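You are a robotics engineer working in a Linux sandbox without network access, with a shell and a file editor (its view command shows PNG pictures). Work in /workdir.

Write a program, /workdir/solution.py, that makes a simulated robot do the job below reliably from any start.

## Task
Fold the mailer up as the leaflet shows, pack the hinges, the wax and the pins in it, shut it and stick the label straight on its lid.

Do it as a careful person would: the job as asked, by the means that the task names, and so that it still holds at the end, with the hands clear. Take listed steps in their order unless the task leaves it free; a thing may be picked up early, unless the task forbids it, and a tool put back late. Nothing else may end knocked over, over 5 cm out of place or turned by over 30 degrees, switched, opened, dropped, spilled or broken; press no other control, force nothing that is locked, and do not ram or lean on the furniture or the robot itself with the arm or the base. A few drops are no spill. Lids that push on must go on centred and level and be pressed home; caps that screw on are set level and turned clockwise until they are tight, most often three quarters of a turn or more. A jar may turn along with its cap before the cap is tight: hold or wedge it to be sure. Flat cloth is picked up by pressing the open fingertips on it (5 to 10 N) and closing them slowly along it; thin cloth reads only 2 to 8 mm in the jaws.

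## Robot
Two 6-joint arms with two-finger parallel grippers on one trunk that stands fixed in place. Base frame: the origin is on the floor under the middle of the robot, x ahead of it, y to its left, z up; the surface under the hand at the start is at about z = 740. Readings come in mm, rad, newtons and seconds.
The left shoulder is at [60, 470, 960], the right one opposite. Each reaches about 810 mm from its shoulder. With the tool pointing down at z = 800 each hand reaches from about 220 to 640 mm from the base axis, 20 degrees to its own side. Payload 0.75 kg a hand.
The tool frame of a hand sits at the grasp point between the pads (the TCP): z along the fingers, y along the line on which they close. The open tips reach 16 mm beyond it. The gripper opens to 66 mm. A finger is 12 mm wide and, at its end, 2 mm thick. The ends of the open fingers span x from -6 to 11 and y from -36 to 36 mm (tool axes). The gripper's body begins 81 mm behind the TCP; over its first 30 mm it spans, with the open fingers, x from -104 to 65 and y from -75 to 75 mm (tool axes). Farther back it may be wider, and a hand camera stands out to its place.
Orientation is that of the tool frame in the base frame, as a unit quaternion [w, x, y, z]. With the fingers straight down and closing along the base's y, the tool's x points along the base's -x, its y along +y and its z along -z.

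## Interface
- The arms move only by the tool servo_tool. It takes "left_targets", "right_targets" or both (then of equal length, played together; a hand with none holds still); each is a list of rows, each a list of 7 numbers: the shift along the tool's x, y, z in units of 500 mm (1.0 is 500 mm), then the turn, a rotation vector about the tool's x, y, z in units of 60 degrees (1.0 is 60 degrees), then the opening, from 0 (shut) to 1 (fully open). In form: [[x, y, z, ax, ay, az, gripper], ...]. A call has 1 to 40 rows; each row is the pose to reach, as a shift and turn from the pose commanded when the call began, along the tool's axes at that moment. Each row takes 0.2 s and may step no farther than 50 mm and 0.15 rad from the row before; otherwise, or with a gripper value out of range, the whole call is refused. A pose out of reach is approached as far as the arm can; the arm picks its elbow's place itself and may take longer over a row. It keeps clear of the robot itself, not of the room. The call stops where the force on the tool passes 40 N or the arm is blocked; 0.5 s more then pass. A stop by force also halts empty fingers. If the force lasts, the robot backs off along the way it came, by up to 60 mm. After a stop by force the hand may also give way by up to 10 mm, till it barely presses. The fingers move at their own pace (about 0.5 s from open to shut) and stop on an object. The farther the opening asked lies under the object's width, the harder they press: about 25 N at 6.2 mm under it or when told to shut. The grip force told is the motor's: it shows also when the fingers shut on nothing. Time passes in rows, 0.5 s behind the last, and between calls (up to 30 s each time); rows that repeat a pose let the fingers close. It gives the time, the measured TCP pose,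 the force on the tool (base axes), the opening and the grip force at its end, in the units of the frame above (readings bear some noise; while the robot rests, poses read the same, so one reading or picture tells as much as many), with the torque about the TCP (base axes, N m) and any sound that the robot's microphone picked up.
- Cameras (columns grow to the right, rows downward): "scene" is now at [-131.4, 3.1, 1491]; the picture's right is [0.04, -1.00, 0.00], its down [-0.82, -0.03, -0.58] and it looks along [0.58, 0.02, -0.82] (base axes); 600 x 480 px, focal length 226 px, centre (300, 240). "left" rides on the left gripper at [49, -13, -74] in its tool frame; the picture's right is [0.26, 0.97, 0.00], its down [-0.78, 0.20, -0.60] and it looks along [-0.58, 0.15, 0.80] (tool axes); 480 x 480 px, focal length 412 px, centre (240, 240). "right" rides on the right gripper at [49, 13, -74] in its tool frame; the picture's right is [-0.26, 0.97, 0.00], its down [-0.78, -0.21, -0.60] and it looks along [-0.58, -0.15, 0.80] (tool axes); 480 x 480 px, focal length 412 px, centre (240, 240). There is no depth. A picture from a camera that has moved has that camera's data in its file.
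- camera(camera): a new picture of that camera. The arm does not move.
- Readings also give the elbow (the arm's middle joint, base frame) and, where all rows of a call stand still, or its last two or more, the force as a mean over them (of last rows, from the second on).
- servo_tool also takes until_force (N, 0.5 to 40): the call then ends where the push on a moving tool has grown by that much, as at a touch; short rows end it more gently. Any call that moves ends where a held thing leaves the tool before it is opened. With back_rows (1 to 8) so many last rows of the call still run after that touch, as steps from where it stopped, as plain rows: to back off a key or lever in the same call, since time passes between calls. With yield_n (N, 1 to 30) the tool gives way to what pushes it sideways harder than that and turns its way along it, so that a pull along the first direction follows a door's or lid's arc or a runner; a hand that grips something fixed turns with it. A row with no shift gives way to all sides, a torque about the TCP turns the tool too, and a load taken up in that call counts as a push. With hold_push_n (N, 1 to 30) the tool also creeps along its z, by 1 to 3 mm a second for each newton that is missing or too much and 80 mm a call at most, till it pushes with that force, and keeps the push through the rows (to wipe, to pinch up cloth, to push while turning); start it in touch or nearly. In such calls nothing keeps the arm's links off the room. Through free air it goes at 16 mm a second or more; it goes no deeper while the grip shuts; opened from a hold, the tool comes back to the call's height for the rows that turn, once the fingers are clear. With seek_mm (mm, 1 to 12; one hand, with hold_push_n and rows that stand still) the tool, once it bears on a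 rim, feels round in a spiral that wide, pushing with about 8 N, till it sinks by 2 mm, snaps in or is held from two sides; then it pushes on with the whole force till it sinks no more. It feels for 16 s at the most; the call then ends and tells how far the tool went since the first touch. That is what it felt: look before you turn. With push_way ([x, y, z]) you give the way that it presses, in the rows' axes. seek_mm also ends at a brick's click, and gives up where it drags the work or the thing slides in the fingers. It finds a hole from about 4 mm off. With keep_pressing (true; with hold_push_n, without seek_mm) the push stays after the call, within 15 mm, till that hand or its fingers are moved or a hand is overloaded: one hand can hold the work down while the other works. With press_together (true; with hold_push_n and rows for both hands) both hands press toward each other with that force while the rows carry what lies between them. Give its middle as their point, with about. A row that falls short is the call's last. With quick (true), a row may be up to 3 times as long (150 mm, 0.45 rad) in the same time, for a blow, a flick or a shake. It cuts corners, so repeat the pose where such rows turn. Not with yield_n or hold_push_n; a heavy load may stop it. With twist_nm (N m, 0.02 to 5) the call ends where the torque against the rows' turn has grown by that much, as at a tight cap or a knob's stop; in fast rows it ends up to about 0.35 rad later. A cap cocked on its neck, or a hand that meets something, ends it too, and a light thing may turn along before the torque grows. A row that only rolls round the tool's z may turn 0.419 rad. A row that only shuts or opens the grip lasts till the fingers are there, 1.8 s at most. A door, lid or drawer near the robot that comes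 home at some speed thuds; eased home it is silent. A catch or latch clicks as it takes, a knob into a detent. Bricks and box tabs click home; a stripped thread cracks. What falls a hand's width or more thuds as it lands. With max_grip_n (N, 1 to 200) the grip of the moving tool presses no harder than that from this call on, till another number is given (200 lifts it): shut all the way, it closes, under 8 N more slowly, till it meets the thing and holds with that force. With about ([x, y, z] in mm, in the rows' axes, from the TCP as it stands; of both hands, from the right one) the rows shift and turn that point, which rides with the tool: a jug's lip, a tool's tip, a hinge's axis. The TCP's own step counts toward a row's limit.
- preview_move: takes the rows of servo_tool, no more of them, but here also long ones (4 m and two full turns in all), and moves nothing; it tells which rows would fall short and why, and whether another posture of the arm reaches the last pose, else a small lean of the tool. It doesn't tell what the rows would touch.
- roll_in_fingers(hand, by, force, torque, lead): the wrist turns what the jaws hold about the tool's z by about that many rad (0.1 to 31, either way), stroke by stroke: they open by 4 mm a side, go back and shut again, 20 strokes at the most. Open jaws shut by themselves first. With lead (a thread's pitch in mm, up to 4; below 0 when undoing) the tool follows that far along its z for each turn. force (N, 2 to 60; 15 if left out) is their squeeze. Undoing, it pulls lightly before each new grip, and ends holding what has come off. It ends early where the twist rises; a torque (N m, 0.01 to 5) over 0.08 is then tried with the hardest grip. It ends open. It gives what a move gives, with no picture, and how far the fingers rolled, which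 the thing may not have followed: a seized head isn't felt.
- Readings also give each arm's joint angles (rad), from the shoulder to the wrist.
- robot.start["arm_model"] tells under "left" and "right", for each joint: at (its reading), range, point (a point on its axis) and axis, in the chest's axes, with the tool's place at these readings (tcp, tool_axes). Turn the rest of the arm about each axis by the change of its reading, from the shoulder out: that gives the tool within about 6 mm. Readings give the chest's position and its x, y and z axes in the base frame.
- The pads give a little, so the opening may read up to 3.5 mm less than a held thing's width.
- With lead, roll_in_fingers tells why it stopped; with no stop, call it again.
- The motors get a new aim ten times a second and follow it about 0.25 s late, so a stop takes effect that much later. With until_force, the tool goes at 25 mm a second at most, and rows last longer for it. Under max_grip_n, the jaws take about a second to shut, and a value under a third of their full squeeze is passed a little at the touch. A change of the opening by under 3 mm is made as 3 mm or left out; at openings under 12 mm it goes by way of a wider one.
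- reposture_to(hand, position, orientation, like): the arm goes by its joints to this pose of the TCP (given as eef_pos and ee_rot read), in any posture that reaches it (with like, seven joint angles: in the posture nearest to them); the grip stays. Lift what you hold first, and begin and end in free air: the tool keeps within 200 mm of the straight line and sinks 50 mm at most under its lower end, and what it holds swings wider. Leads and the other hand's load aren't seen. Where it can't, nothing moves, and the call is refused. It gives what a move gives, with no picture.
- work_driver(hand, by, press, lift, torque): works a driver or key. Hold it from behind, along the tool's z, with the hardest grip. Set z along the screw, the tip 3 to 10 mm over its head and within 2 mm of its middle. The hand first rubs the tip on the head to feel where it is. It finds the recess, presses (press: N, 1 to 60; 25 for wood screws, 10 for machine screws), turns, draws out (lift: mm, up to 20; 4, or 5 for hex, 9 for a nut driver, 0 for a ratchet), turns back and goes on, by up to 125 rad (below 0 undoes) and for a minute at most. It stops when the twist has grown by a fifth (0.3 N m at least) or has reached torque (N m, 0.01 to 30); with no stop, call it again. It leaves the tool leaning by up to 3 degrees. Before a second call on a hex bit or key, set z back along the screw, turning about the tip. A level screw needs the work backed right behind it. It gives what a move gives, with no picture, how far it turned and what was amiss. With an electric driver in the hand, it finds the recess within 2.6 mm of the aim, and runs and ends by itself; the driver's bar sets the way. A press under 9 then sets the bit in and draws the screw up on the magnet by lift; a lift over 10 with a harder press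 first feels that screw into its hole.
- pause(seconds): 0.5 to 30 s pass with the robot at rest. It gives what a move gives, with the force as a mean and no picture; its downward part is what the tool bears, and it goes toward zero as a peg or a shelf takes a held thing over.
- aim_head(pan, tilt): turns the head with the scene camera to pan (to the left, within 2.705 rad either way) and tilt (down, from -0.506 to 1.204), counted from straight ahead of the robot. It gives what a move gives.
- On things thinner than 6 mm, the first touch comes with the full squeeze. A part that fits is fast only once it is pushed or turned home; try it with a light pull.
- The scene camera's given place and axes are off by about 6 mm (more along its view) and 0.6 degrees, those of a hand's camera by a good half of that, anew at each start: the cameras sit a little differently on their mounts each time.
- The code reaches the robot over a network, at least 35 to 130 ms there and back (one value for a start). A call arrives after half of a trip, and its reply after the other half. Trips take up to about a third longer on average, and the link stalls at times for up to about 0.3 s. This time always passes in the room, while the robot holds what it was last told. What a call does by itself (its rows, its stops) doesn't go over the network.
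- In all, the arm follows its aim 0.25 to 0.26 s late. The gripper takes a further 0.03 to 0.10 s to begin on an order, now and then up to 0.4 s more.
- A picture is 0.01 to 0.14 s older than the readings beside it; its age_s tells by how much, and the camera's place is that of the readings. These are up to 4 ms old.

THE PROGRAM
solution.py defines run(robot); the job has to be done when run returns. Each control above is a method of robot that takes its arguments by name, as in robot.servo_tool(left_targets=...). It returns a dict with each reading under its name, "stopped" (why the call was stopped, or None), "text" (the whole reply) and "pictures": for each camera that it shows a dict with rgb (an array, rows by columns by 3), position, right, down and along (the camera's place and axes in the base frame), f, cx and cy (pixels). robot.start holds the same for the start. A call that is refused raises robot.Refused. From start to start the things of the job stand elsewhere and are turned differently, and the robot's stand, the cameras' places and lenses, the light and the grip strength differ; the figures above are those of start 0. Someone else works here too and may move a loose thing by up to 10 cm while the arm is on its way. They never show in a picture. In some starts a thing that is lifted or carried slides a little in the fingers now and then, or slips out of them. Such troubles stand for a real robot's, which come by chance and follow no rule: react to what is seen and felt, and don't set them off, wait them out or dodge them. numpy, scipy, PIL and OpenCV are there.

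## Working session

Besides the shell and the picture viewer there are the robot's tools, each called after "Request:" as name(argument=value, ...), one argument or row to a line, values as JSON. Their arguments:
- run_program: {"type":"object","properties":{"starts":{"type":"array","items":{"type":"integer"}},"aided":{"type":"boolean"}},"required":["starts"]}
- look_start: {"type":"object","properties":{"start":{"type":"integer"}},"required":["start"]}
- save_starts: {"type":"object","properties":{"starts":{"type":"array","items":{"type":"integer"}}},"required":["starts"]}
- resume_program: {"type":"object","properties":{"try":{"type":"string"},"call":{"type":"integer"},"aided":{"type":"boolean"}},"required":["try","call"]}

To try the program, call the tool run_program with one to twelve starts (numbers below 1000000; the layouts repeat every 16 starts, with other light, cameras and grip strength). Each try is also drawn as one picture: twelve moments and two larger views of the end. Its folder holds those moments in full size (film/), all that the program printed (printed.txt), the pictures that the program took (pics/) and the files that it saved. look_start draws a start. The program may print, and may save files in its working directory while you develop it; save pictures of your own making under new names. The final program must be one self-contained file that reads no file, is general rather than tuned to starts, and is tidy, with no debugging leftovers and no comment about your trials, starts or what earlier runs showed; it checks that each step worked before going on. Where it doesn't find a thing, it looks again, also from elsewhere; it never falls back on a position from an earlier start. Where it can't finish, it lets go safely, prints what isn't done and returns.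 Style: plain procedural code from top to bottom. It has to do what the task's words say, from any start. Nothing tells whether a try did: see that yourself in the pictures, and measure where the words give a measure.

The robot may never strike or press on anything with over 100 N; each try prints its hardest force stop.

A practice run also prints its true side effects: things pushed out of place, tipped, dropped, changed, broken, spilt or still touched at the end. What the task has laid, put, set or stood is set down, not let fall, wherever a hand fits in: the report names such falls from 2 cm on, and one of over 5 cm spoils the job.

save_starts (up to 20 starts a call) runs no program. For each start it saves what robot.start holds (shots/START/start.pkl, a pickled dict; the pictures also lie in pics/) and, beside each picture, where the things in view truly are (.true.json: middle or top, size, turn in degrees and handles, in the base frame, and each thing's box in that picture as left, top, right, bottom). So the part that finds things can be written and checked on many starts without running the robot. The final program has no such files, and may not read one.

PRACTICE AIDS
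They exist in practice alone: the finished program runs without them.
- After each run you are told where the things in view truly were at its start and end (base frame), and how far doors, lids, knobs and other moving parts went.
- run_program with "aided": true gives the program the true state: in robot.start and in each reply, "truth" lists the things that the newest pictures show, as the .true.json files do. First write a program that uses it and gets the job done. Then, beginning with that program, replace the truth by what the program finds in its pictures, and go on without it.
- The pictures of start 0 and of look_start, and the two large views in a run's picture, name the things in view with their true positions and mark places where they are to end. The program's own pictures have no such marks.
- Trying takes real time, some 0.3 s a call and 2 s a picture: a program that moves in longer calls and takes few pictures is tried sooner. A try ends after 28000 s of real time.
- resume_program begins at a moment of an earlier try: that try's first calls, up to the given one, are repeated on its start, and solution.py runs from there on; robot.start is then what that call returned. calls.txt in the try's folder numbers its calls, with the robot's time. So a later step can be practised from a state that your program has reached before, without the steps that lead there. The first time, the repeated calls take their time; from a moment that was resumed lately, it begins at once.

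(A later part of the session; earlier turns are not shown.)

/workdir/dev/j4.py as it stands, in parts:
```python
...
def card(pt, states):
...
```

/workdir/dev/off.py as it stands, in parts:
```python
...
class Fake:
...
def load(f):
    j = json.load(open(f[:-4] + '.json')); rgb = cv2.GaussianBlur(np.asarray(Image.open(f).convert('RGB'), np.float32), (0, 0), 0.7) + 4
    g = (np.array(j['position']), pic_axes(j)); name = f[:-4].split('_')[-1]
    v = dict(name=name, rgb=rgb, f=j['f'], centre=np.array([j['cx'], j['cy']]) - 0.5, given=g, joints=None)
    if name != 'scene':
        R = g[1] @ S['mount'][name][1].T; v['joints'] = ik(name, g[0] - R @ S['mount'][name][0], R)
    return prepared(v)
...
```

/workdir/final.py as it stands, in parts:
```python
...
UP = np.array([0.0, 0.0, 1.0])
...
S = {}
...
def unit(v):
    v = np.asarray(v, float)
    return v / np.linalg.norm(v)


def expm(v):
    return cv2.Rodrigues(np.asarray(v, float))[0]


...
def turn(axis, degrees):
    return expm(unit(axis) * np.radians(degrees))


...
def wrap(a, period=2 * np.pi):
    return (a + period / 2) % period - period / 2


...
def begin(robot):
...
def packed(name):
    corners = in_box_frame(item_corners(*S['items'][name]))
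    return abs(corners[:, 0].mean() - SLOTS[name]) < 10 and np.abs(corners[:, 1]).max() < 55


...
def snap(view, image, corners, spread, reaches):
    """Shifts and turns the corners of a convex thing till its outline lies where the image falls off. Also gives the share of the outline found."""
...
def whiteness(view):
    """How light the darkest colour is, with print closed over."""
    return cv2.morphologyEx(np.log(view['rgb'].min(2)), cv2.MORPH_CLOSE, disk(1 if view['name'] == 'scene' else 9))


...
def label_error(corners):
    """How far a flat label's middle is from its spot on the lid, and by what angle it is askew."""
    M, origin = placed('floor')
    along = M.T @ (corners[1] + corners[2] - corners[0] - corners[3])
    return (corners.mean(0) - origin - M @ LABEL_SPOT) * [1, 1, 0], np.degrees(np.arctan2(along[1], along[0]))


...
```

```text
truly, parts that move: mailer left wall top turns from 90 (shut) to 0 (open) degrees: 0 at the start, -0.8 to 92.6 on the way, 82.4 at the end; mailer left outer wall turns from 90 (shut) to 0 (open) degrees: -0 at the start, -0.1 to 91.8 on the way, 89.5 at the end; mailer left inner wall turns from 90 (shut) to 0 (open) degrees: 0 at the start, -0.2 to 102.7 on the way, 96.8 at the end; mailer left back ear turns from 90 (shut) to 0 (open) degrees: 0 at the start, -46 to 149.4 on the way, 89.5 at the end; mailer left front ear turns from 90 (shut) to 0 (open) degrees: -0 at the start, -21.8 to 145.5 on the way, 89.5 at the end; mailer left lid wing turns from 90 (shut) to 0 (open) degrees: 0 at the start, 0 to 159.8 on the way, 93.4 at the end; mailer back wall turns from 90 (shut) to 0 (open) degrees: -0 at the start, -0 to 151.4 on the way, 91 at the end; mailer front wall turns from 90 (shut) to 0 (open) degrees: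 0 at the start, 0 to 144.1 on the way, 89.4 at the end
Next step: fold back (back)
Next step: pinch up (tuck)
Next step: fold front (front)
Next step: pinch up (front)
Next step: pinch up (front)
Next step: pinch up (inner-, inner+)
Next step: pinch up (inner-)
Next step: fold ear (back ear-, front ear-, back ear+, front ear+)
Next step: fold ear (front ear-, back ear+, front ear+)
Next step: fold ear (back ear+, front ear+)
Next step: fold ear (front ear+)
Next step: roll side (-, +)
Next step: square up (back)
Next step: roll side (+)
Next step: fold wing (wing-, wing+)
Next step: fold wing (wing+)
Next step: fold tuck (tuck)
Next step: tuck in (lid)
Done: the mailer is folded, packed, shut and labelled.

start 154: the program ran to its end; ended at 3674 s after 1385 calls; force stops 0; side effects: none; picture: runs/131_start154/film.png
truly, at the start (base frame, mm): mailer middle [470.0, 170.0, 741.0], turned 58.0 degrees; hinges middle [634.0, 501.0, 753.0], turned -91.0 degrees; mailer inside top [466.0, 172.0, 743.0], turned 58.0 degrees; wax middle [370.0, 531.0, 750.0], turned 25.0 degrees; pins middle [450.0, 401.0, 752.0], turned 86.0 degrees; label middle [419.0, -238.0, 815.0], turned -55.0 degrees; mailer left inner wall middle [371.0, 10.0, 741.0], turned to 0.0 degrees (shut 90.0, open 0.0); mailer left wall top middle [387.0, 36.0, 741.0], turned to 0.0 degrees (shut 90.0, open 0.0); mailer left outer wall middle [403.0, 62.0, 741.0], turned to -0.0 degrees (shut 90.0, open 0.0); mailer left back ear middle [339.0, 111.0, 741.0], turned to 0.0 degrees (shut 90.0, open 0.0); mailer left front ear middle [476.0, 27.0, 741.0], turned to -0.0 degrees (shut 90.0, open 0.0); mailer left lid wing middle [276.0, 164.0, 741.0], turned to 0.0 degrees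 (shut 90.0, open 0.0); mailer right lid wing middle [388.0, 346.0, 741.0], turned to 0.0 degrees (shut 90.0, open 0.0); mailer back wall middle [400.0, 213.0, 741.0], turned to -0.0 degrees (shut 90.0, open 0.0); label feeder middle [458.0, -211.0, 777.0], turned -55.0 degrees; mailer front wall middle [539.0, 127.0, 741.0], turned to 0.0 degrees (shut 90.0, open 0.0)
truly, at the end (base frame, mm): label middle [394.0, 62.0, 796.0], turned 67.0 degrees
truly, parts that move: mailer left inner wall turns from 90 (shut) to 0 (open) degrees: 0 at the start, 0 to 100.9 on the way, 93.9 at the end; mailer left wall top turns from 90 (shut) to 0 (open) degrees: 0 at the start, -0.9 to 91.5 on the way, 85.3 at the end; mailer left outer wall turns from 90 (shut) to 0 (open) degrees: -0 at the start, -0.1 to 91.6 on the way, 89.5 at the end; mailer left back ear turns from 90 (shut) to 0 (open) degrees: 0 at the start, -29.5 to 145.6 on the way, 89.5 at the end; mailer left front ear turns from 90 (shut) to 0 (open) degrees: -0 at the start, -17.7 to 147.6 on the way, 89.5 at the end; mailer left lid wing turns from 90 (shut) to 0 (open) degrees: 0 at the start, -1.1 to 159 on the way, 89.9 at the end; mailer right lid wing turns from 90 (shut) to 0 (open) degrees: 0 at the start, -2 to 160.4 on the way, 93.5 at the end; mailer back wall turns from 90 (shut) to 0 (open) degrees: -0 at the start, -0 to 147.4 on the way, 91.1 at the end
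Next step: fold back (back)
Next step: pinch up (tuck)
Next step: fold front (front)
Next step: pinch up (front)
Next step: pinch up (front)
Next step: pinch up (front)
Next step: fold front (front)
Next step: pinch up (inner-, inner+)
Next step: pinch up (inner-)
Next step: fold ear (back ear-, front ear-, back ear+, front ear+)
Next step: fold ear (front ear-, back ear+, front ear+)
Next step: fold ear (back ear+, front ear+)
Next step: fold ear (front ear+)
Next step: roll side (-, +)
Next step: square up (front, back)
Next step: roll side (+)
Next step: fold wing (wing-, wing+)
Next step: fold wing (wing-)
Next step: fold tuck (tuck)
Next step: tuck in (lid)
Done: the mailer is folded, packed, shut and labelled.

start 155: the program ran to its end; ended at 4193 s after 1562 calls; force stops 0; side effects: none; picture: runs/131_start155/film.png
truly, at the start (base frame, mm): mailer middle [383.0, 215.0, 741.0], turned -45.0 degrees; hinges middle [301.0, 428.0, 753.0], turned 180.0 degrees; mailer inside top [386.0, 218.0, 743.0], turned -45.0 degrees; wax middle [381.0, 538.0, 750.0], turned -65.0 degrees; pins middle [626.0, 502.0, 752.0], turned -119.0 degrees; label middle [287.0, -235.0, 815.0], turned -72.0 degrees; mailer left inner wall middle [251.0, 348.0, 741.0], turned to 0.0 degrees (shut 90.0, open 0.0); mailer left wall top middle [272.0, 326.0, 741.0], turned to 0.0 degrees (shut 90.0, open 0.0); mailer right front ear middle [410.0, 75.0, 741.0], turned to -0.0 degrees (shut 90.0, open 0.0); mailer front wall middle [325.0, 158.0, 741.0], turned to 0.0 degrees (shut 90.0, open 0.0); mailer left outer wall middle [294.0, 304.0, 741.0], turned to -0.0 degrees (shut 90.0, open 0.0); mailer left back ear middle [356.0, 356.0, 741.0], turned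 to 0.0 degrees (shut 90.0, open 0.0); mailer left front ear middle [242.0, 243.0, 741.0], turned to -0.0 degrees (shut 90.0, open 0.0); mailer right outer wall middle [472.0, 126.0, 741.0], turned to -0.0 degrees (shut 90.0, open 0.0); label feeder middle [332.0, -220.0, 777.0], turned -72.0 degrees; mailer left lid wing middle [422.0, 406.0, 741.0], turned to 0.0 degrees (shut 90.0, open 0.0)
truly, at the end (base frame, mm): label middle [329.0, 68.0, 797.0], turned -41.0 degrees; cubby divider middle [380.0, -709.0, 778.0], turned 0.0 degrees; label feeder middle [336.0, -222.0, 777.0], turned -69.0 degrees; cubby divider middle [380.0, -751.0, 778.0], turned 0.0 degrees; divider block middle [380.0, -730.0, 751.0], turned -90.0 degrees
truly, parts that move: mailer left inner wall turns from 90 (shut) to 0 (open) degrees: 0 at the start, -0.1 to 108.2 on the way, 93 at the end; mailer left wall top turns from 90 (shut) to 0 (open) degrees: 0 at the start, -0.5 to 86.5 on the way, 86.3 at the end; mailer right front ear turns from 90 (shut) to 0 (open) degrees: -0 at the start, -15 to 149 on the way, 89.5 at the end; mailer front wall turns from 90 (shut) to 0 (open) degrees: 0 at the start, -0.1 to 142 on the way, 89.3 at the end; mailer left outer wall turns from 90 (shut) to 0 (open) degrees: -0 at the start, -0.1 to 93.3 on the way, 89.5 at the end; mailer left back ear turns from 90 (shut) to 0 (open) degrees: 0 at the start, -35.7 to 145.9 on the way, 89.5 at the end; mailer left front ear turns from 90 (shut) to 0 (open) degrees: -0 at the start, -15 to 146.5 on the way, 89.5 at the end; mailer right outer wall turns from 90 (shut) to 0 (open) degrees: -0 at the start, -0.1 to 90.5 on the way, 89.5 at the end
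Next step: fold back (back)
Next step: pinch up (tuck)
Next step: fold front (front)
Next step: pinch up (front)
Next step: pinch up (front)
Next step: fold front (front)
Next step: pinch up (inner-, inner+)
Next step: pinch up (inner-, inner+)
Next step: pinch up (inner-)
Next step: fold ear (back ear-, front ear-, back ear+, front ear+)
Next step: fold ear (front ear-, back ear+, front ear+)
Next step: fold ear (back ear+, front ear+)
Next step: fold ear (front ear+)
Next step: roll side (-, +)
Next step: square up (back)
Next step: roll side (+)
Next step: fold wing (wing-, wing+)
Next step: fold wing (wing-)
Next step: fold tuck (tuck)
Next step: tuck in (lid)
Not done, from this step on: the label does not lie straight on the lid
```

```bash
cd /workdir; ls runs/131_start155 runs/131_start155/film; ls runs/131_start155/pics | tail -30; python -c "
from PIL import Image
print(Image.open('runs/131_start155/film.png').size)"
```

```text
runs/131_start155:
calls.txt
film
film.png
pics
printed.txt
solution.py

runs/131_start155/film:
00_0s.png
01_155s.png
02_489s.png
03_720s.png
04_1277s.png
05_1843s.png
06_2186s.png
07_2563s.png
08_3033s.png
09_3519s.png
10_3793s.png
11_4193s.png
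940_left.json
940_left.png
942_left.json
942_left.png
944_scene.json
944_scene.png
957_left.json
957_left.png
959_left.json
959_left.png
961_left.json
961_left.png
964_scene.json
964_scene.png
979_left.json
979_left.png
981_left.json
981_left.png
983_left.json
983_left.png
985_scene.json
985_scene.png
992_left.json
992_left.png
994_left.json
994_left.png
996_left.json
996_left.png
998_scene.json
998_scene.png
(1280, 1000)
```

View /workdir/runs/131_start155/film.png

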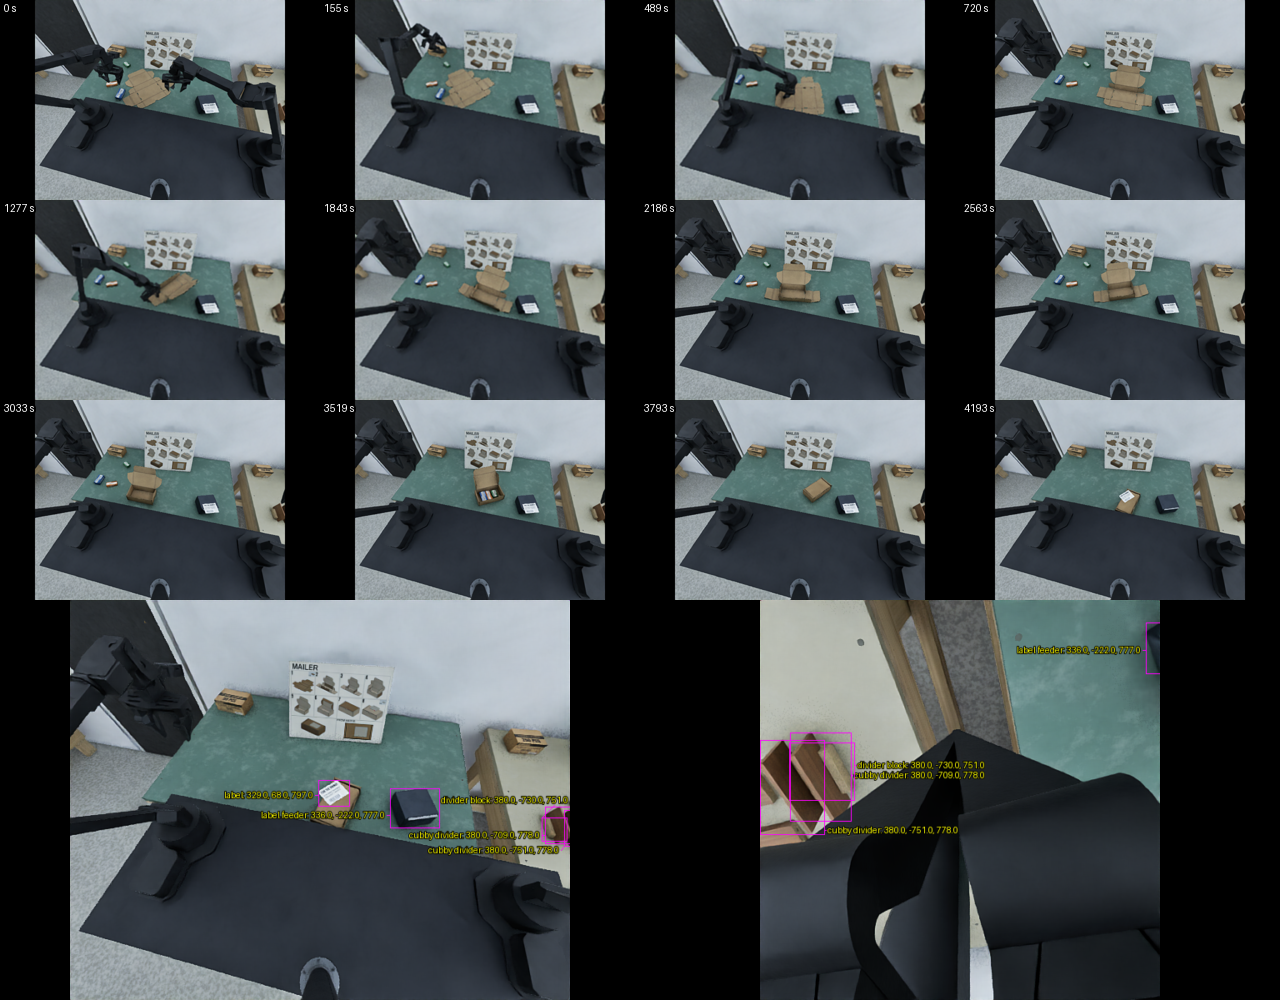

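```bash
cd /workdir; cat > dev/ends.py <<'EOF'
import sys, glob, cv2, numpy as np
ims = []
for r in sorted(glob.glob('/workdir/runs/%s_start*' % sys.argv[1])):
    f = max(glob.glob(r + '/pics/*_left.png'), key=lambda f: int(f.split('/')[-1].split('_')[0]))
    im = cv2.resize(cv2.imread(f), (400, 400), interpolation=cv2.INTER_AREA); cv2.putText(im, r.split('start')[-1], (5, 22), 0, 0.7, (0, 0, 255), 2); ims.append(im)
while len(ims) % 4: ims.append(0 * ims[0])
cv2.imwrite('/workdir/ends.png', np.vstack([np.hstack(ims[k:k + 4]) for k in range(0, len(ims), 4)]))
EOF
python dev/ends.py 131; ls runs/131_start155/pics/*.png | xargs -n1 basename | sort -n | tail -42 | tr '\n' ' '; cat dev/mo.py
```

```text
1322_left.png 1327_left.png 1349_left.png 1351_left.png 1353_left.png 1355_scene.png 1370_right.png 1372_right.png 1399_right.png 1401_right.png 1409_left.png 1415_left.png 1443_right.png 1445_right.png 1461_left.png 1463_left.png 1466_scene.png 1468_right.png 1470_scene.png 1487_left.png 1489_left.png 1491_scene.png 1506_left.png 1508_left.png 1520_right.png 1526_left.png 1527_left.png 1532_left.png 1537_left.png 1539_left.png 1541_left.png 1543_left.png 1545_left.png 1547_left.png 1549_left.png 1571_left.png 1617_left.png 1619_left.png 1621_left.png 1623_left.png 1625_left.png 1627_left.png import sys,cv2,numpy as np,glob
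run,cols=sys.argv[1],int(sys.argv[2]); t=[]
for n in sys.argv[3:]:
    f=glob.glob('/workdir/runs/%s/pics/%03d_*.png'%(run,int(n)))[0]; im=cv2.imread(f)
    if 'scene' in f: im=cv2.resize(im[170:410,180:420],(480,480),interpolation=cv2.INTER_CUBIC)
    im=cv2.resize(im,(400,400),interpolation=cv2.INTER_AREA); cv2.putText(im,f.split('/')[-1][:-4],(5,20),0,0.6,(0,0,255),2); t.append(im)
while len(t)%cols: t.append(t[0]*0)
cv2.imwrite('/workdir/m.png',np.vstack([np.hstack(t[i:i+cols]) for i in range(0,len(t),cols)]))
```

View /workdir/ends.png

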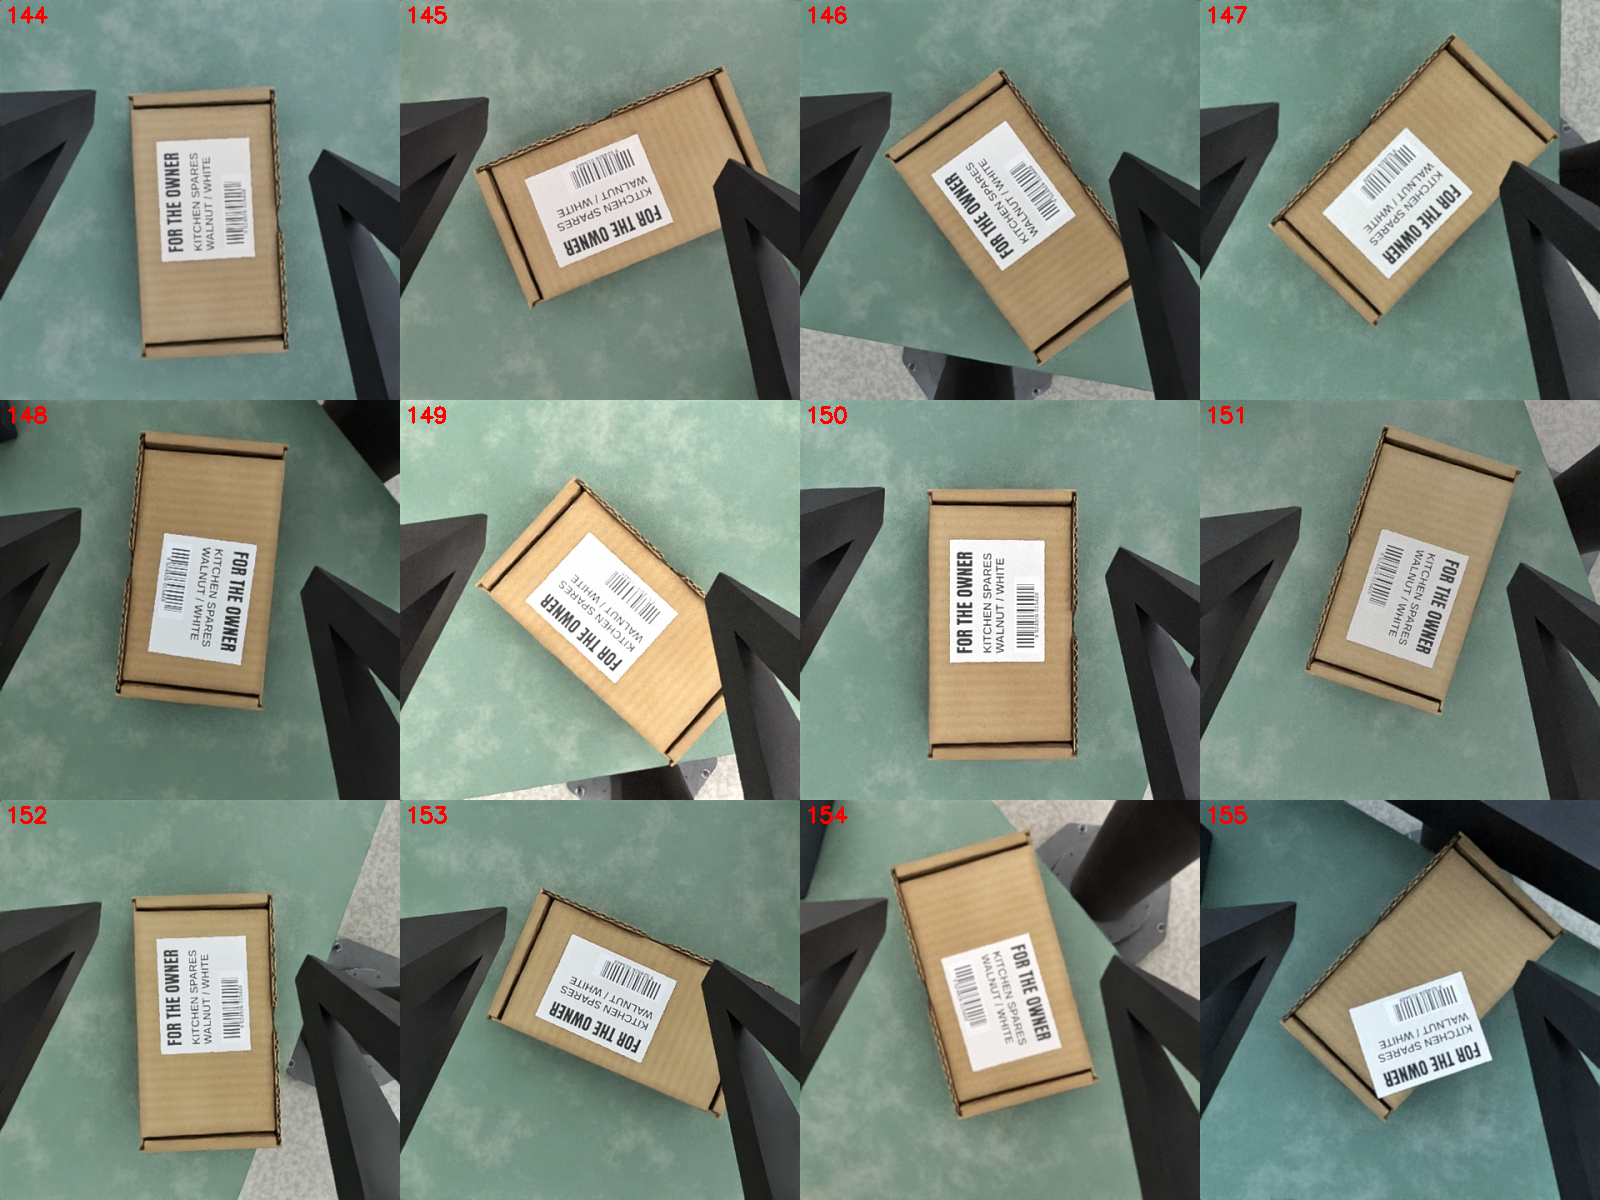

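```bash
cd /workdir; python dev/mo.py 131_start155 4 1468 1506 1508 1520 1526 1527 1532 1537 1539 1545 1549 1571; awk '$1>=1500 && $1<=1575' runs/131_start155/calls.txt | tr '\n' ';' | cut -c1-2200
```

```text
1500 3990.7 s servo_tool;1501 3992.1 s servo_tool;1502 3992.9 s reposture_to;1503 4001.5 s servo_tool;1504 4002.4 s servo_tool;1505 4006.7 s servo_tool;1506 4006.8 s camera;1507 4010.9 s servo_tool;1508 4012.1 s servo_tool;1509 4020.7 s servo_tool;1510 4024.3 s servo_tool;1511 4026.0 s servo_tool;1512 4026.8 s servo_tool;1513 4035.4 s servo_tool;1514 4039.0 s servo_tool;1515 4040.6 s servo_tool;1516 4041.4 s servo_tool;1517 4042.1 s servo_tool;1518 4042.9 s servo_tool;1519 4051.6 s servo_tool;1520 4055.2 s servo_tool;1521 4056.7 s servo_tool;1522 4057.5 s servo_tool;1523 4058.3 s servo_tool;1524 4059.1 s servo_tool;1525 4067.8 s servo_tool;1526 4071.3 s servo_tool;1527 4072.9 s servo_tool;1528 4081.5 s servo_tool;1529 4085.1 s servo_tool;1530 4086.9 s servo_tool;1531 4087.7 s servo_tool;1532 4088.7 s servo_tool;1533 4089.5 s servo_tool;1534 4098.1 s servo_tool;1535 4101.7 s servo_tool;1536 4103.5 s servo_tool;1537 4104.3 s servo_tool;1538 4105.1 s servo_tool;1539 4105.9 s servo_tool;1540 4114.5 s servo_tool;1541 4118.1 s servo_tool;1542 4120.1 s servo_tool;1543 4129.0 s servo_tool;1544 4132.5 s servo_tool;1545 4134.5 s servo_tool;1546 4135.3 s servo_tool;1547 4144.1 s servo_tool;1548 4147.6 s servo_tool;1549 4149.4 s servo_tool;1550 4155.3 s servo_tool;1551 4155.4 s camera;1552 4160.6 s servo_tool;1553 4160.7 s camera;1554 4169.7 s servo_tool;1555 4169.7 s camera;1556 4173.4 s servo_tool;1557 4173.5 s camera;1558 4178.8 s servo_tool;1559 4178.8 s camera;1560 4184.1 s servo_tool;1561 4184.1 s camera;1562 4193.0 s servo_tool;
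```

View /workdir/m.png

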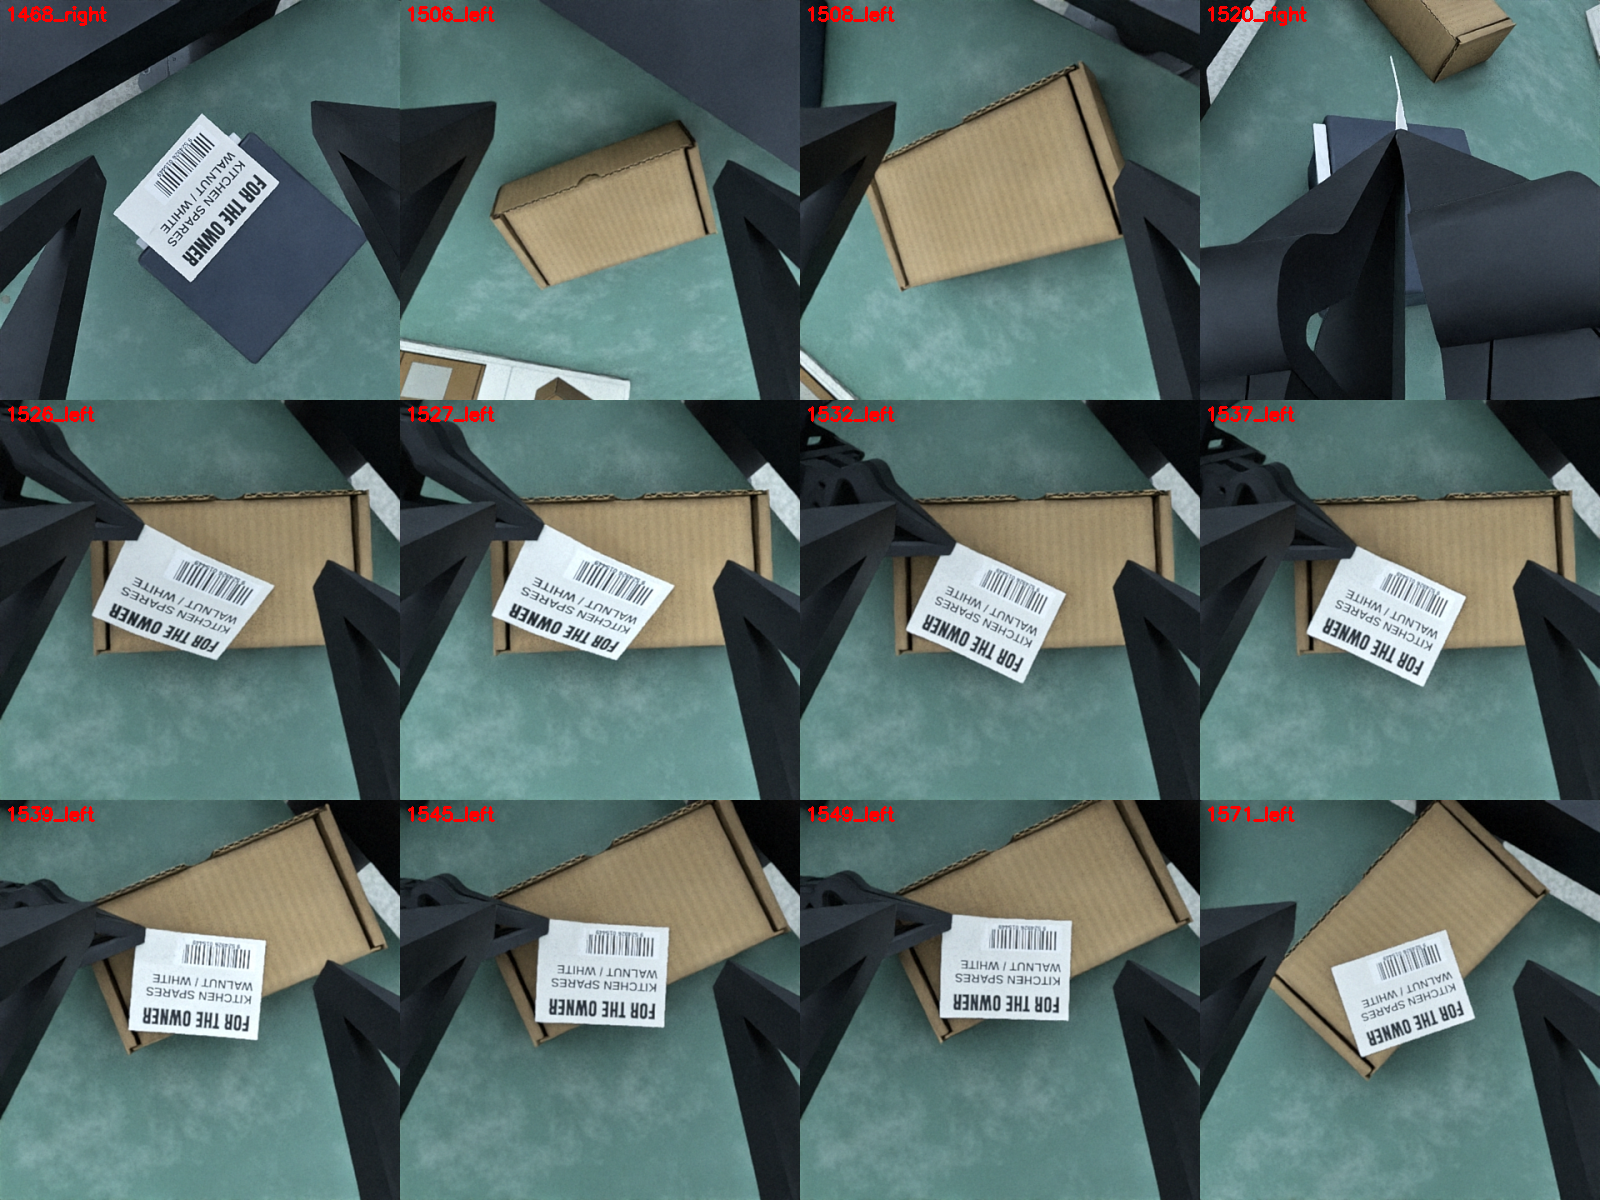

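```bash
cd /workdir; cat > dev/verify.py <<'EOF'
import sys, glob, json, cv2, numpy as np
num = lambda f: int(f.split('/')[-1].split('_')[0])
ims = []
for r in sorted(glob.glob('/workdir/runs/%s_start*' % sys.argv[1])):
    f = max(glob.glob(r + '/pics/*_left.png'), key=num); c = json.load(open(f[:-4] + '.json')); im = cv2.imread(f)
    eye, A = np.array(c['position']), np.array([c['right'], c['down'], c['along']]).T
    mid = eye + A[:, 2] * (796 - eye[2]) / A[2, 2]
    g = np.arange(-170, 170, 0.4); X, Y = np.meshgrid(g, g); P = (np.dstack([mid[0] + X, mid[1] - Y, 0 * X + 796]) - eye) @ A
    top = cv2.remap(im, np.float32(c['cx'] + c['f'] * P[..., 0] / P[..., 2]), np.float32(c['cy'] + c['f'] * P[..., 1] / P[..., 2]), cv2.INTER_CUBIC).astype(np.float32)
    white = cv2.morphologyEx(top.min(2), cv2.MORPH_CLOSE, np.ones((25, 25))); card = (top[..., 2] > 1.05 * top[..., 1]) & (top[..., 1] > 1.1 * top[..., 0])
    n, L, st, ce = cv2.connectedComponentsWithStats((white > 0.5 * (white[400:450, 400:450].mean() + np.median(top[card].min(1)))).astype(np.uint8))
    lab = L == L[425, 425]; (lx, ly), (a, b), _ = cv2.minAreaRect(np.argwhere(lab)[:, ::-1].astype(np.float32))
    def heading(img, mask):
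        img = cv2.GaussianBlur(img, (0, 0), 2.5); gx, gy = cv2.Scharr(img, -1, 1, 0), cv2.Scharr(img, -1, 0, 1); z = (gx + 1j * gy)[mask]
        w, t = np.abs(z) ** 2, np.angle(z ** 4); m = np.angle((w * np.exp(1j * t)).sum())
        for _ in range(5): m = np.angle((w * np.exp(1j * t) * (np.cos(t - m) > 0.7)).sum())
        return m
    ring = cv2.dilate(lab.astype(np.uint8), np.ones((13, 13))) > cv2.erode(lab.astype(np.uint8), np.ones((9, 9)))
    box = cv2.erode(cv2.morphologyEx((card | lab).astype(np.uint8), cv2.MORPH_CLOSE, np.ones((21, 21))), np.ones((5, 5))) > cv2.dilate(lab.astype(np.uint8), np.ones((31, 31)))
    d = np.degrees(np.angle(np.exp(1j * (heading(top.min(2), ring) - heading(top[..., 2], box))))) / 4
    print(r.split('start')[-1], 'label %.0f x %.0f mm, askew %.1f deg' % (0.4 * max(a, b), 0.4 * min(a, b), d))
    # the picture in which the open mailer shows most of the coloured boxes
    best = (0, None)
    for f in sorted(glob.glob(r + '/pics/*_left.png'), key=num)[-70:]:
        im = cv2.imread(f); x = cv2.resize(im, (160, 160)).astype(float); card = (x[..., 2] > 1.05 * x[..., 1]) & (x[..., 1] > 1.1 * x[..., 0])
        hull = cv2.morphologyEx(card.astype(np.uint8), cv2.MORPH_CLOSE, np.ones((45, 45))) > 0
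        blue = ((x[..., 0] > 1.35 * x[..., 2]) & (x[..., 0] > 1.12 * x[..., 1]) & (x[..., 0] > 70) & hull).sum()
        if blue > 60 and json.load(open(f[:-4] + '.json'))['along'][2] < -0.85: best = (num(f), im)
    im = cv2.resize(best[1], (400, 400), interpolation=cv2.INTER_AREA) if best[0] else np.zeros((400, 400, 3), np.uint8)
    cv2.putText(im, '%s/%d' % (r.split('start')[-1], best[0]), (5, 22), 0, 0.7, (0, 0, 255), 2); ims.append(im)
while len(ims) % 4: ims.append(0 * ims[0])
cv2.imwrite('/workdir/packed.png', np.vstack([np.hstack(ims[k:k + 4]) for k in range(0, len(ims), 4)]))
EOF
python dev/verify.py 131
```

```text
144 label 91 x 71 mm, askew 0.0 deg
145 label 94 x 74 mm, askew -0.3 deg
146 label 93 x 72 mm, askew -0.4 deg
147 label 91 x 70 mm, askew 0.6 deg
148 label 91 x 71 mm, askew 2.3 deg
149 label 94 x 73 mm, askew -0.1 deg
150 label 92 x 71 mm, askew 0.0 deg
151 label 94 x 74 mm, askew 0.6 deg
152 label 85 x 67 mm, askew -0.4 deg
153 label 88 x 68 mm, askew 0.2 deg
154 label 93 x 72 mm, askew -0.4 deg
155 label 93 x 73 mm, askew 27.9 deg
```

View /workdir/packed.png

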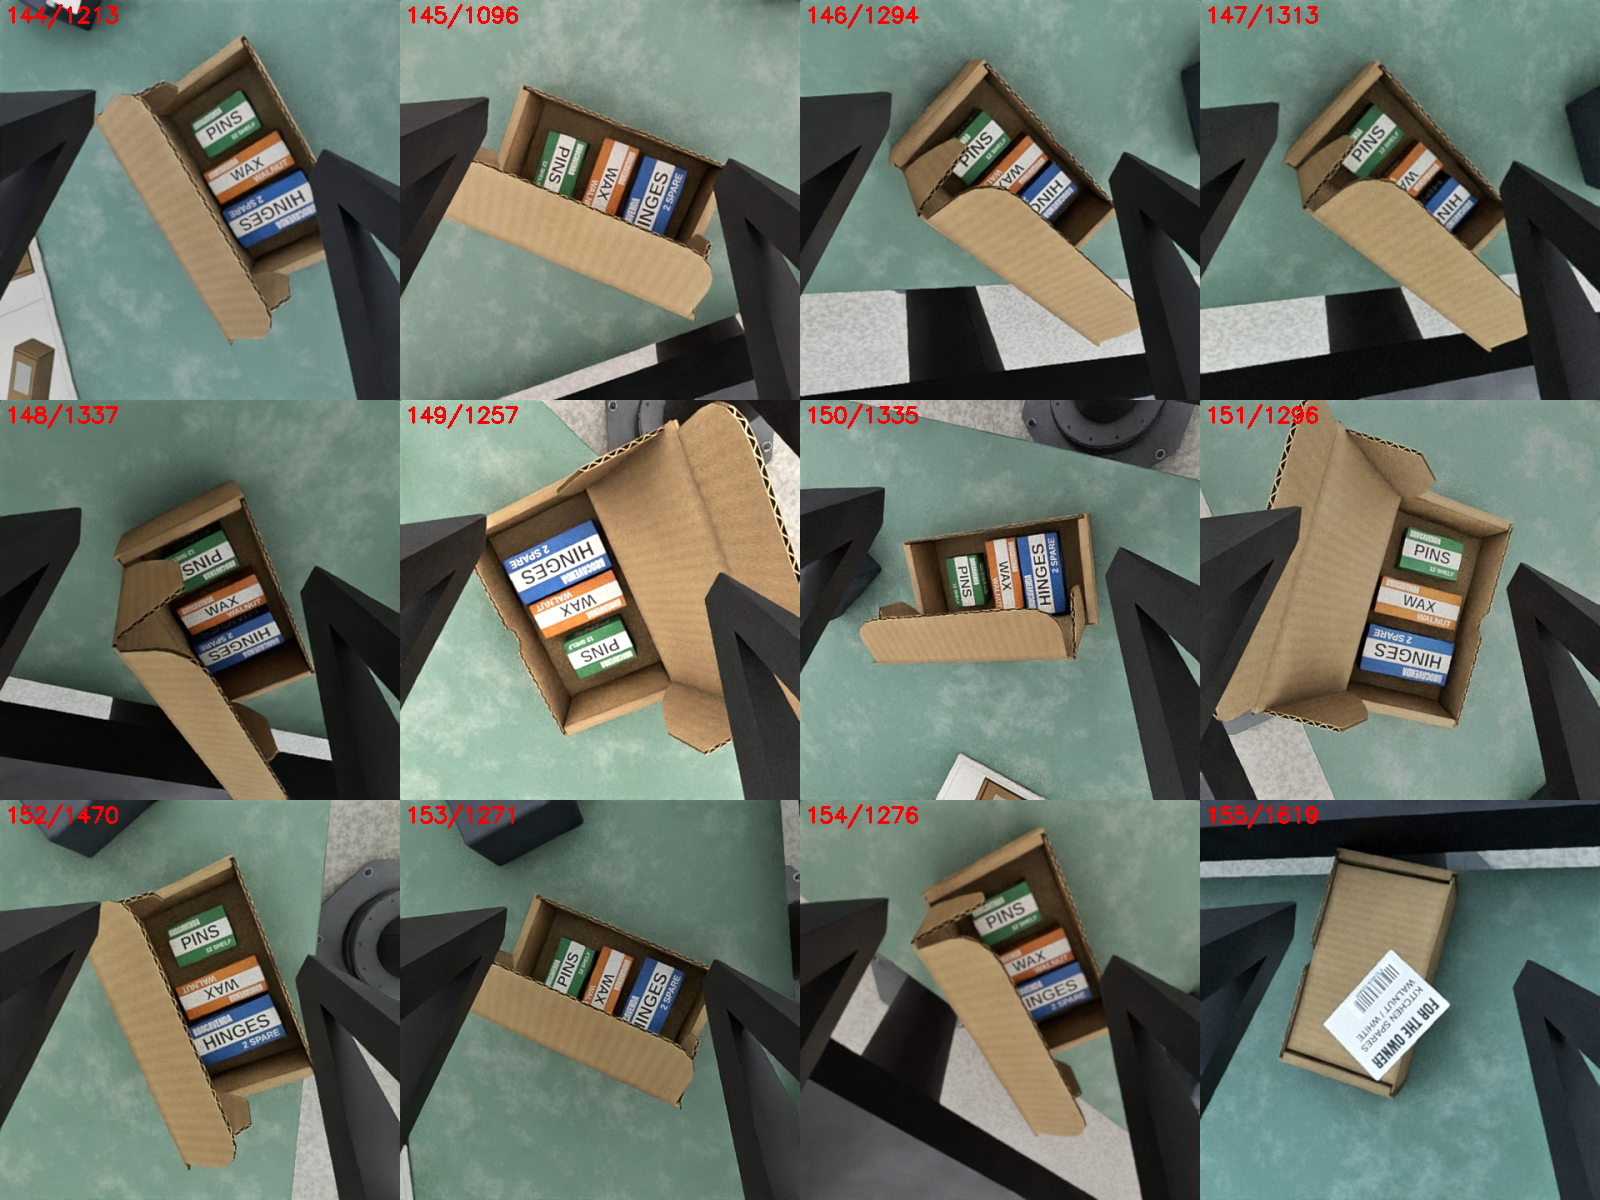

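```bash
cd /workdir; mkdir -p dev/bak131; cp dev/p*.py dev/bak131/; cp solution.py dev/bak131/solution_final.py; grep -n "^ITEMS\|^PRIOR" -A1 dev/p*.py; cat dev/off.py | head -60; ls runs/126_start111/snap_* | head -20; grep -h "snap share" runs/12[256]_*/log.txt | wc -l; grep -n "def look" -A32 dev/p40_see.py | head -70
```

```text
dev/p40_see.py:1:PRIOR = {h: np.r_[np.radians([1, 0.7, 0.7, 3, 2, 4]), 5, 5, 3, np.radians([0.5] * 3), 2.5, 2.5, 4, np.radians([0.35] * 3)] for h in HANDS}
dev/p40_see.py:2:PRIOR['scene'] = np.r_[7, 7, 7, np.radians([0.6] * 3)]
dev/p40_see.py-3-
--
dev/p40_see.py:221:ITEMS = {'wax': (85, 36, 20), 'hinges': (88, 44, 26), 'pins': (60, 40, 24)}
dev/p40_see.py-222-
import pickle, sys, time, json, glob
exec(open('/workdir/solution.py').read())
from PIL import Image
class Fake:
    Refused = KeyboardInterrupt
    def __init__(s, n): s.start = pickle.load(open(f'/workdir/shots/{n}/start.pkl', 'rb')); s.pics = s.start['pictures']
    def camera(s, camera): return dict(s.start, pictures=s.pics)
def true_things(n): return {t['name']: t for c in ('left', 'right', 'scene') for t in json.load(open(f'/workdir/shots/{n}/pics/000_{c}.true.json'))['things']}
def fake_heights(n):
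    begin(Fake(n)); T = S['T'] = true_things(n); m = T['mailer']
    S['box'] = dict({k: 0.0 for k in PANELS}, x=m['centre'][0], y=m['centre'][1], yaw=np.radians(m['yaw']))
    view = look('scene'); map_things(view); H = np.zeros(MAP_X.shape, np.float32)
    def put(c, size, yaw, h):
        P = np.array([(a * size[0] / 2, b * size[1] / 2, 0) for a, b in ((1, 1), (1, -1), (-1, -1), (-1, 1))]) @ rot_z(np.radians(yaw)).T + [c[0], c[1], 0]
        cv2.fillPoly(H, [np.round(cells(P)).astype(np.int32)], h)
    table, card = table_and_card(view)
    for k in ('hinges', 'wax', 'pins'): put(T[k]['centre'], T[k]['size'], T[k]['yaw'], T[k]['size'][2])
    L = T['label']; d = rot_z(np.radians(L['yaw']))[:, 1]
    put(L['centre'] + 48 * d, (120, 118), L['yaw'], 76); put(L['centre'], (90, 70), L['yaw'], 76)
    white = cv2.morphologyEx(((from_above(view, view['light']) > 140) & ~table & ~card & (MAP_X > 560) & (H == 0) & (np.abs(MAP_Y - 100) < 420)).astype(np.uint8), cv2.MORPH_OPEN, np.ones((3, 3)))
    k, lab, st, _ = cv2.connectedComponentsWithStats(white)
    for i in range(1, k):
        if st[i, 4] > 600:
            hull = cv2.convexHull(np.argwhere(lab == i)[:, ::-1].astype(np.int32)); cv2.fillPoly(H, [hull], 300)
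            x0 = MAP_X[lab == i].min()
            if x0 < 800: H[(MAP_X > x0 + 10) & (MAP_Y > -50) & (MAP_Y < 300)] = 300
    S['heights'] = cv2.dilate(H, disk(2))
    return view
def draw(im, box, col):
    for k, sh in SHAPES.items():
        R, p = placed(k, box); cv2.polylines(im, [np.round(cells(np.c_[sh, np.zeros(len(sh))] @ R.T + p)).astype(np.int32)], True, col, 1)
def montage(tiles, cols=4, name='m.png'):
    while len(tiles) % cols: tiles.append(0 * tiles[0])
    Image.fromarray(np.vstack([np.hstack(tiles[i:i + cols]) for i in range(0, len(tiles), cols)])).save('/workdir/' + name)
def load(f):
    j = json.load(open(f[:-4] + '.json')); rgb = cv2.GaussianBlur(np.asarray(Image.open(f).convert('RGB'), np.float32), (0, 0), 0.7) + 4
    g = (np.array(j['position']), pic_axes(j)); name = f[:-4].split('_')[-1]
    v = dict(name=name, rgb=rgb, f=j['f'], centre=np.array([j['cx'], j['cy']]) - 0.5, given=g, joints=None)
    if name != 'scene':
        R = g[1] @ S['mount'][name][1].T; v['joints'] = ik(name, g[0] - R @ S['mount'][name][0], R)
    return prepared(v)
def overlay(v, box, col=(255, 0, 0), im=None):
    im = np.ascontiguousarray(v['rgb'].clip(0, 255).astype(np.uint8)) if im is None else im
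    for k, sh in SHAPES.items():
        R, p = placed(k, box); cv2.polylines(im, [np.round(project(v, np.c_[sh, np.zeros(len(sh))] @ R.T + p).clip(-3000, 3000) * 16).astype(np.int32)], True, col, 1, cv2.LINE_AA, 4)
    return im
class NoRobot: start = None; Refused = KeyboardInterrupt
def log(*a): print(*a)

def pic_of(run, n):
    folder = glob.glob('/workdir/runs/%s*' % run)[0]
    calls = [int(l.split()[0]) for l in open(folder + '/calls.txt') if 'camera' in l]
    pics = sorted(glob.glob(folder + '/pics/*.png'), key=lambda f: int(f.split('/')[-1].split('_')[0]))[3:]
    return pics[calls.index(n)]
runs/126_start111/snap_1426.pkl
runs/126_start111/snap_1431.pkl
runs/126_start111/snap_1433.pkl
runs/126_start111/snap_1460.pkl
runs/126_start111/snap_1519.pkl
12
13:def look(name):
14-    pic = S['robot'].camera(camera=name)['pictures'][name]
15-    rgb = cv2.GaussianBlur(np.asarray(pic['rgb'], np.float32), (0, 0), 0.7) + 4
16-    return prepared(dict(name=name, rgb=rgb, f=pic['f'], centre=np.array([pic['cx'], pic['cy']]) - 0.5,
17-                         given=(np.array(pic['position']), pic_axes(pic)), joints=joints(name) if name in HANDS else None))
18-
19-
20-def prepared(view):
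21-    """Adds the camera's real pose, and each pixel's lightness, redness, blueness and brownness, on a scale from the table's green to the card's brown."""
22-    name = view['name']
23-    view['eye'], view['axes'] = camera_pose(view, S['cal'][name])
24-    view['light'], tint = view['rgb'].mean(2), np.log(view['rgb'][..., ::2] / view['rgb'][..., 1:2])
25-    light = from_above(view, view['light'])
26-    near = (np.abs(MAP_X - 480) < 200) & (np.abs(MAP_Y - 130) < 560) & (light > 70)
27-    above, view['level'] = from_above(view, tint)[near], np.median(light[near]) if near.any() else 130
28-    green = above[(above[:, 0] < -0.06) & (above[:, 1] < 0.12)]
29-    if len(green) > 150:
30-        S['green'][name] = np.median(green, 0)
31-    warmth = (above - S['green'][name]) @ [1, -1]
32-    if (warmth > 0.27).sum() > 1200 and len(S['warmth'][name]) < 7:
33-        S['warmth'][name].append(np.median(warmth[warmth > 0.27]))
34-    view['red'], view['blue'] = np.moveaxis(tint - S['green'][name], -1, 0) * 0.53 / np.median(S['warmth'][name] or [0.53])
35-    view['brown'] = 2 * view['red'] - view['blue']
36-    return view
37-
38-
39-def project(view, points):
40-    x = (points - view['eye']) @ view['axes']
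41-    return x[..., :2] / np.maximum(x[..., 2:], 10) * view['f'] + view['centre']
42-
43-
44-def sample(image, pixels, outside=np.nan):
45-    return map_coordinates(image, [pixels[..., 1], pixels[..., 0]], order=1, cval=outside)
```

```bash
cd /workdir; cat > dev/sn.py <<'EOF'
import glob, pickle
exec(open('/workdir/dev/off.py').read())
begin(Fake(0)); np.set_printoptions(precision=2, suppress=True)
def skew(c, tip, box):
    S['box'] = box
    flat = tip + (c - tip) @ expm(np.cross(unit(np.cross(c[1] - c[0], c[3] - c[0])), UP)).T
    return label_error(flat)[1]
for r in sorted(glob.glob('/workdir/runs/12[256]_*')):
    P = [pickle.load(open(f, 'rb')) for f in sorted(glob.glob(r + '/snap_*.pkl'), key=lambda f: int(f.split('_')[-1][:-4]))]
    for d in [d for d in P if d['spread'][3] == 8][:1]:
        v = dict(d['view']); v['rgb'] = cv2.GaussianBlur(cv2.imdecode(v['jpg'], 1).astype(np.float32), (0, 0), 0.7) + 4
        W, tip, out = whiteness(v), d['tip'], []
        for a in (0, -8, 8, -20, 20, -33, 33):
            c0 = tip + (d['corners'] - tip) @ turn(UP, a).T
            res = [snap(v, W, tip + (c0 - tip) @ turn(UP, t).T, d['spread'], (30, 16, 8, 4, 3)) for t in (0, -14, 14, -28, 28)]
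            c, s = max(res, key=lambda x: x[1]); out.append('%.0f(%.2f)' % (skew(c, tip, d['box']), s) + ('' if res[0][1] > 0.4 else '*'))
        L = d['label']
        print(r.split('/')[-1], 'orig %.1f (%.2f)' % (skew(d['got'][0], tip, d['box']), d['got'][1]), 'true %.0f' % wrap(L['yaw'] - np.degrees(d['true']['yaw']), 360), '|', *out, flush=True)
EOF
time python dev/sn.py
```

```text
125_start100 orig -7.7 (0.91) true -9 | -8(0.92) -8(0.92) -8(0.92) -8(0.92) -8(0.92) -8(0.92) -8(0.92)*
125_start104 orig 11.4 (0.92) true 9 | 11(0.92) 11(0.92) 11(0.92) 11(0.92) 11(0.92) 11(0.92)* 11(0.92)
125_start76 orig 2.3 (0.89) true 5 | 2(0.89) 2(0.88) 2(0.89) 2(0.89) 2(0.88) 2(0.88)* 2(0.89)*
125_start78 orig 5.7 (0.88) true 3 | 6(0.89) 6(0.89) 6(0.92) 6(0.92) 6(0.89) 6(0.89)* 6(0.91)
125_start80 orig -2.6 (0.91) true -0 | -3(0.95) -3(0.94) -3(0.94) -3(0.94) -3(0.91) -3(0.94)* -3(0.95)*
125_start87 orig 8.7 (0.86) true 6 | 9(0.86) 9(0.86) 9(0.89) 9(0.89) 9(0.86) 9(0.86) 9(0.94)
125_start88 orig 7.7 (0.84) true 4 | 8(0.83) 8(0.83) 8(0.83) 8(0.83) 8(0.83) 8(0.81)* 8(0.83)*
125_start91 orig -11.1 (0.86) true -8 | -11(0.88) -11(0.88) -11(0.86) -11(0.86) -11(0.86)* -11(0.86) -13(0.61)*
125_start95 orig -5.0 (0.86) true -7 | -5(0.86) -5(0.86) -5(0.86) -5(0.83) -5(0.86) -5(0.83) -5(0.88)
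126_start111 orig -0.4 (0.94) true -3 | -0(0.94) -0(0.94) -1(0.91) -1(0.91) -0(0.94) -0(0.89)* -0(0.94)
126_start113 orig -1.6 (0.91) true -3 | -2(0.91) -2(0.91) -2(0.91) -2(0.91) -2(0.91) -2(0.91) -2(0.92)*
126_start114 orig 2.5 (0.88) true 0 | 2(0.88) 3(0.89) 3(0.89) 2(0.88)* 3(0.91) 2(0.89)* 2(0.88)
126_start115 orig 0.1 (0.86) true 1 | 0(0.86) 0(0.86) 0(0.86) 0(0.86) 0(0.86) 0(0.86) 0(0.86)*
126_start116 orig -3.6 (0.92) true -6 | -4(0.92) -4(0.92) -4(0.92) -4(0.92) -4(0.92) -4(0.92) -4(0.92)
126_start118 orig 2.9 (0.81) true 5 | 3(0.83) 3(0.83) 3(0.83) 3(0.83) 3(0.83) 3(0.81)* 3(0.81)
126_start121 orig 1.0 (0.86) true -1 | 1(0.89) 1(0.86) 1(0.89) 1(0.89) 1(0.86) 1(0.86)* 1(0.88)
126_start123 orig 3.0 (0.86) true 5 | 3(0.88) 3(0.88) 3(0.88) 3(0.88)* 3(0.88) 3(0.86)* 3(0.88)
126_start124 orig -14.0 (0.95) true -11 | -14(0.95) -14(0.95) -14(0.95) -14(0.95) -14(0.92)* -14(0.95) -14(0.92)*
126_start125 orig -2.9 (0.88) true -0 | -3(0.89) -3(0.88) -3(0.89) -3(0.88) -3(0.88) -3(0.88) -3(0.88)*
real	0m36.957s
user	0m36.782s
sys	0m0.149s
```

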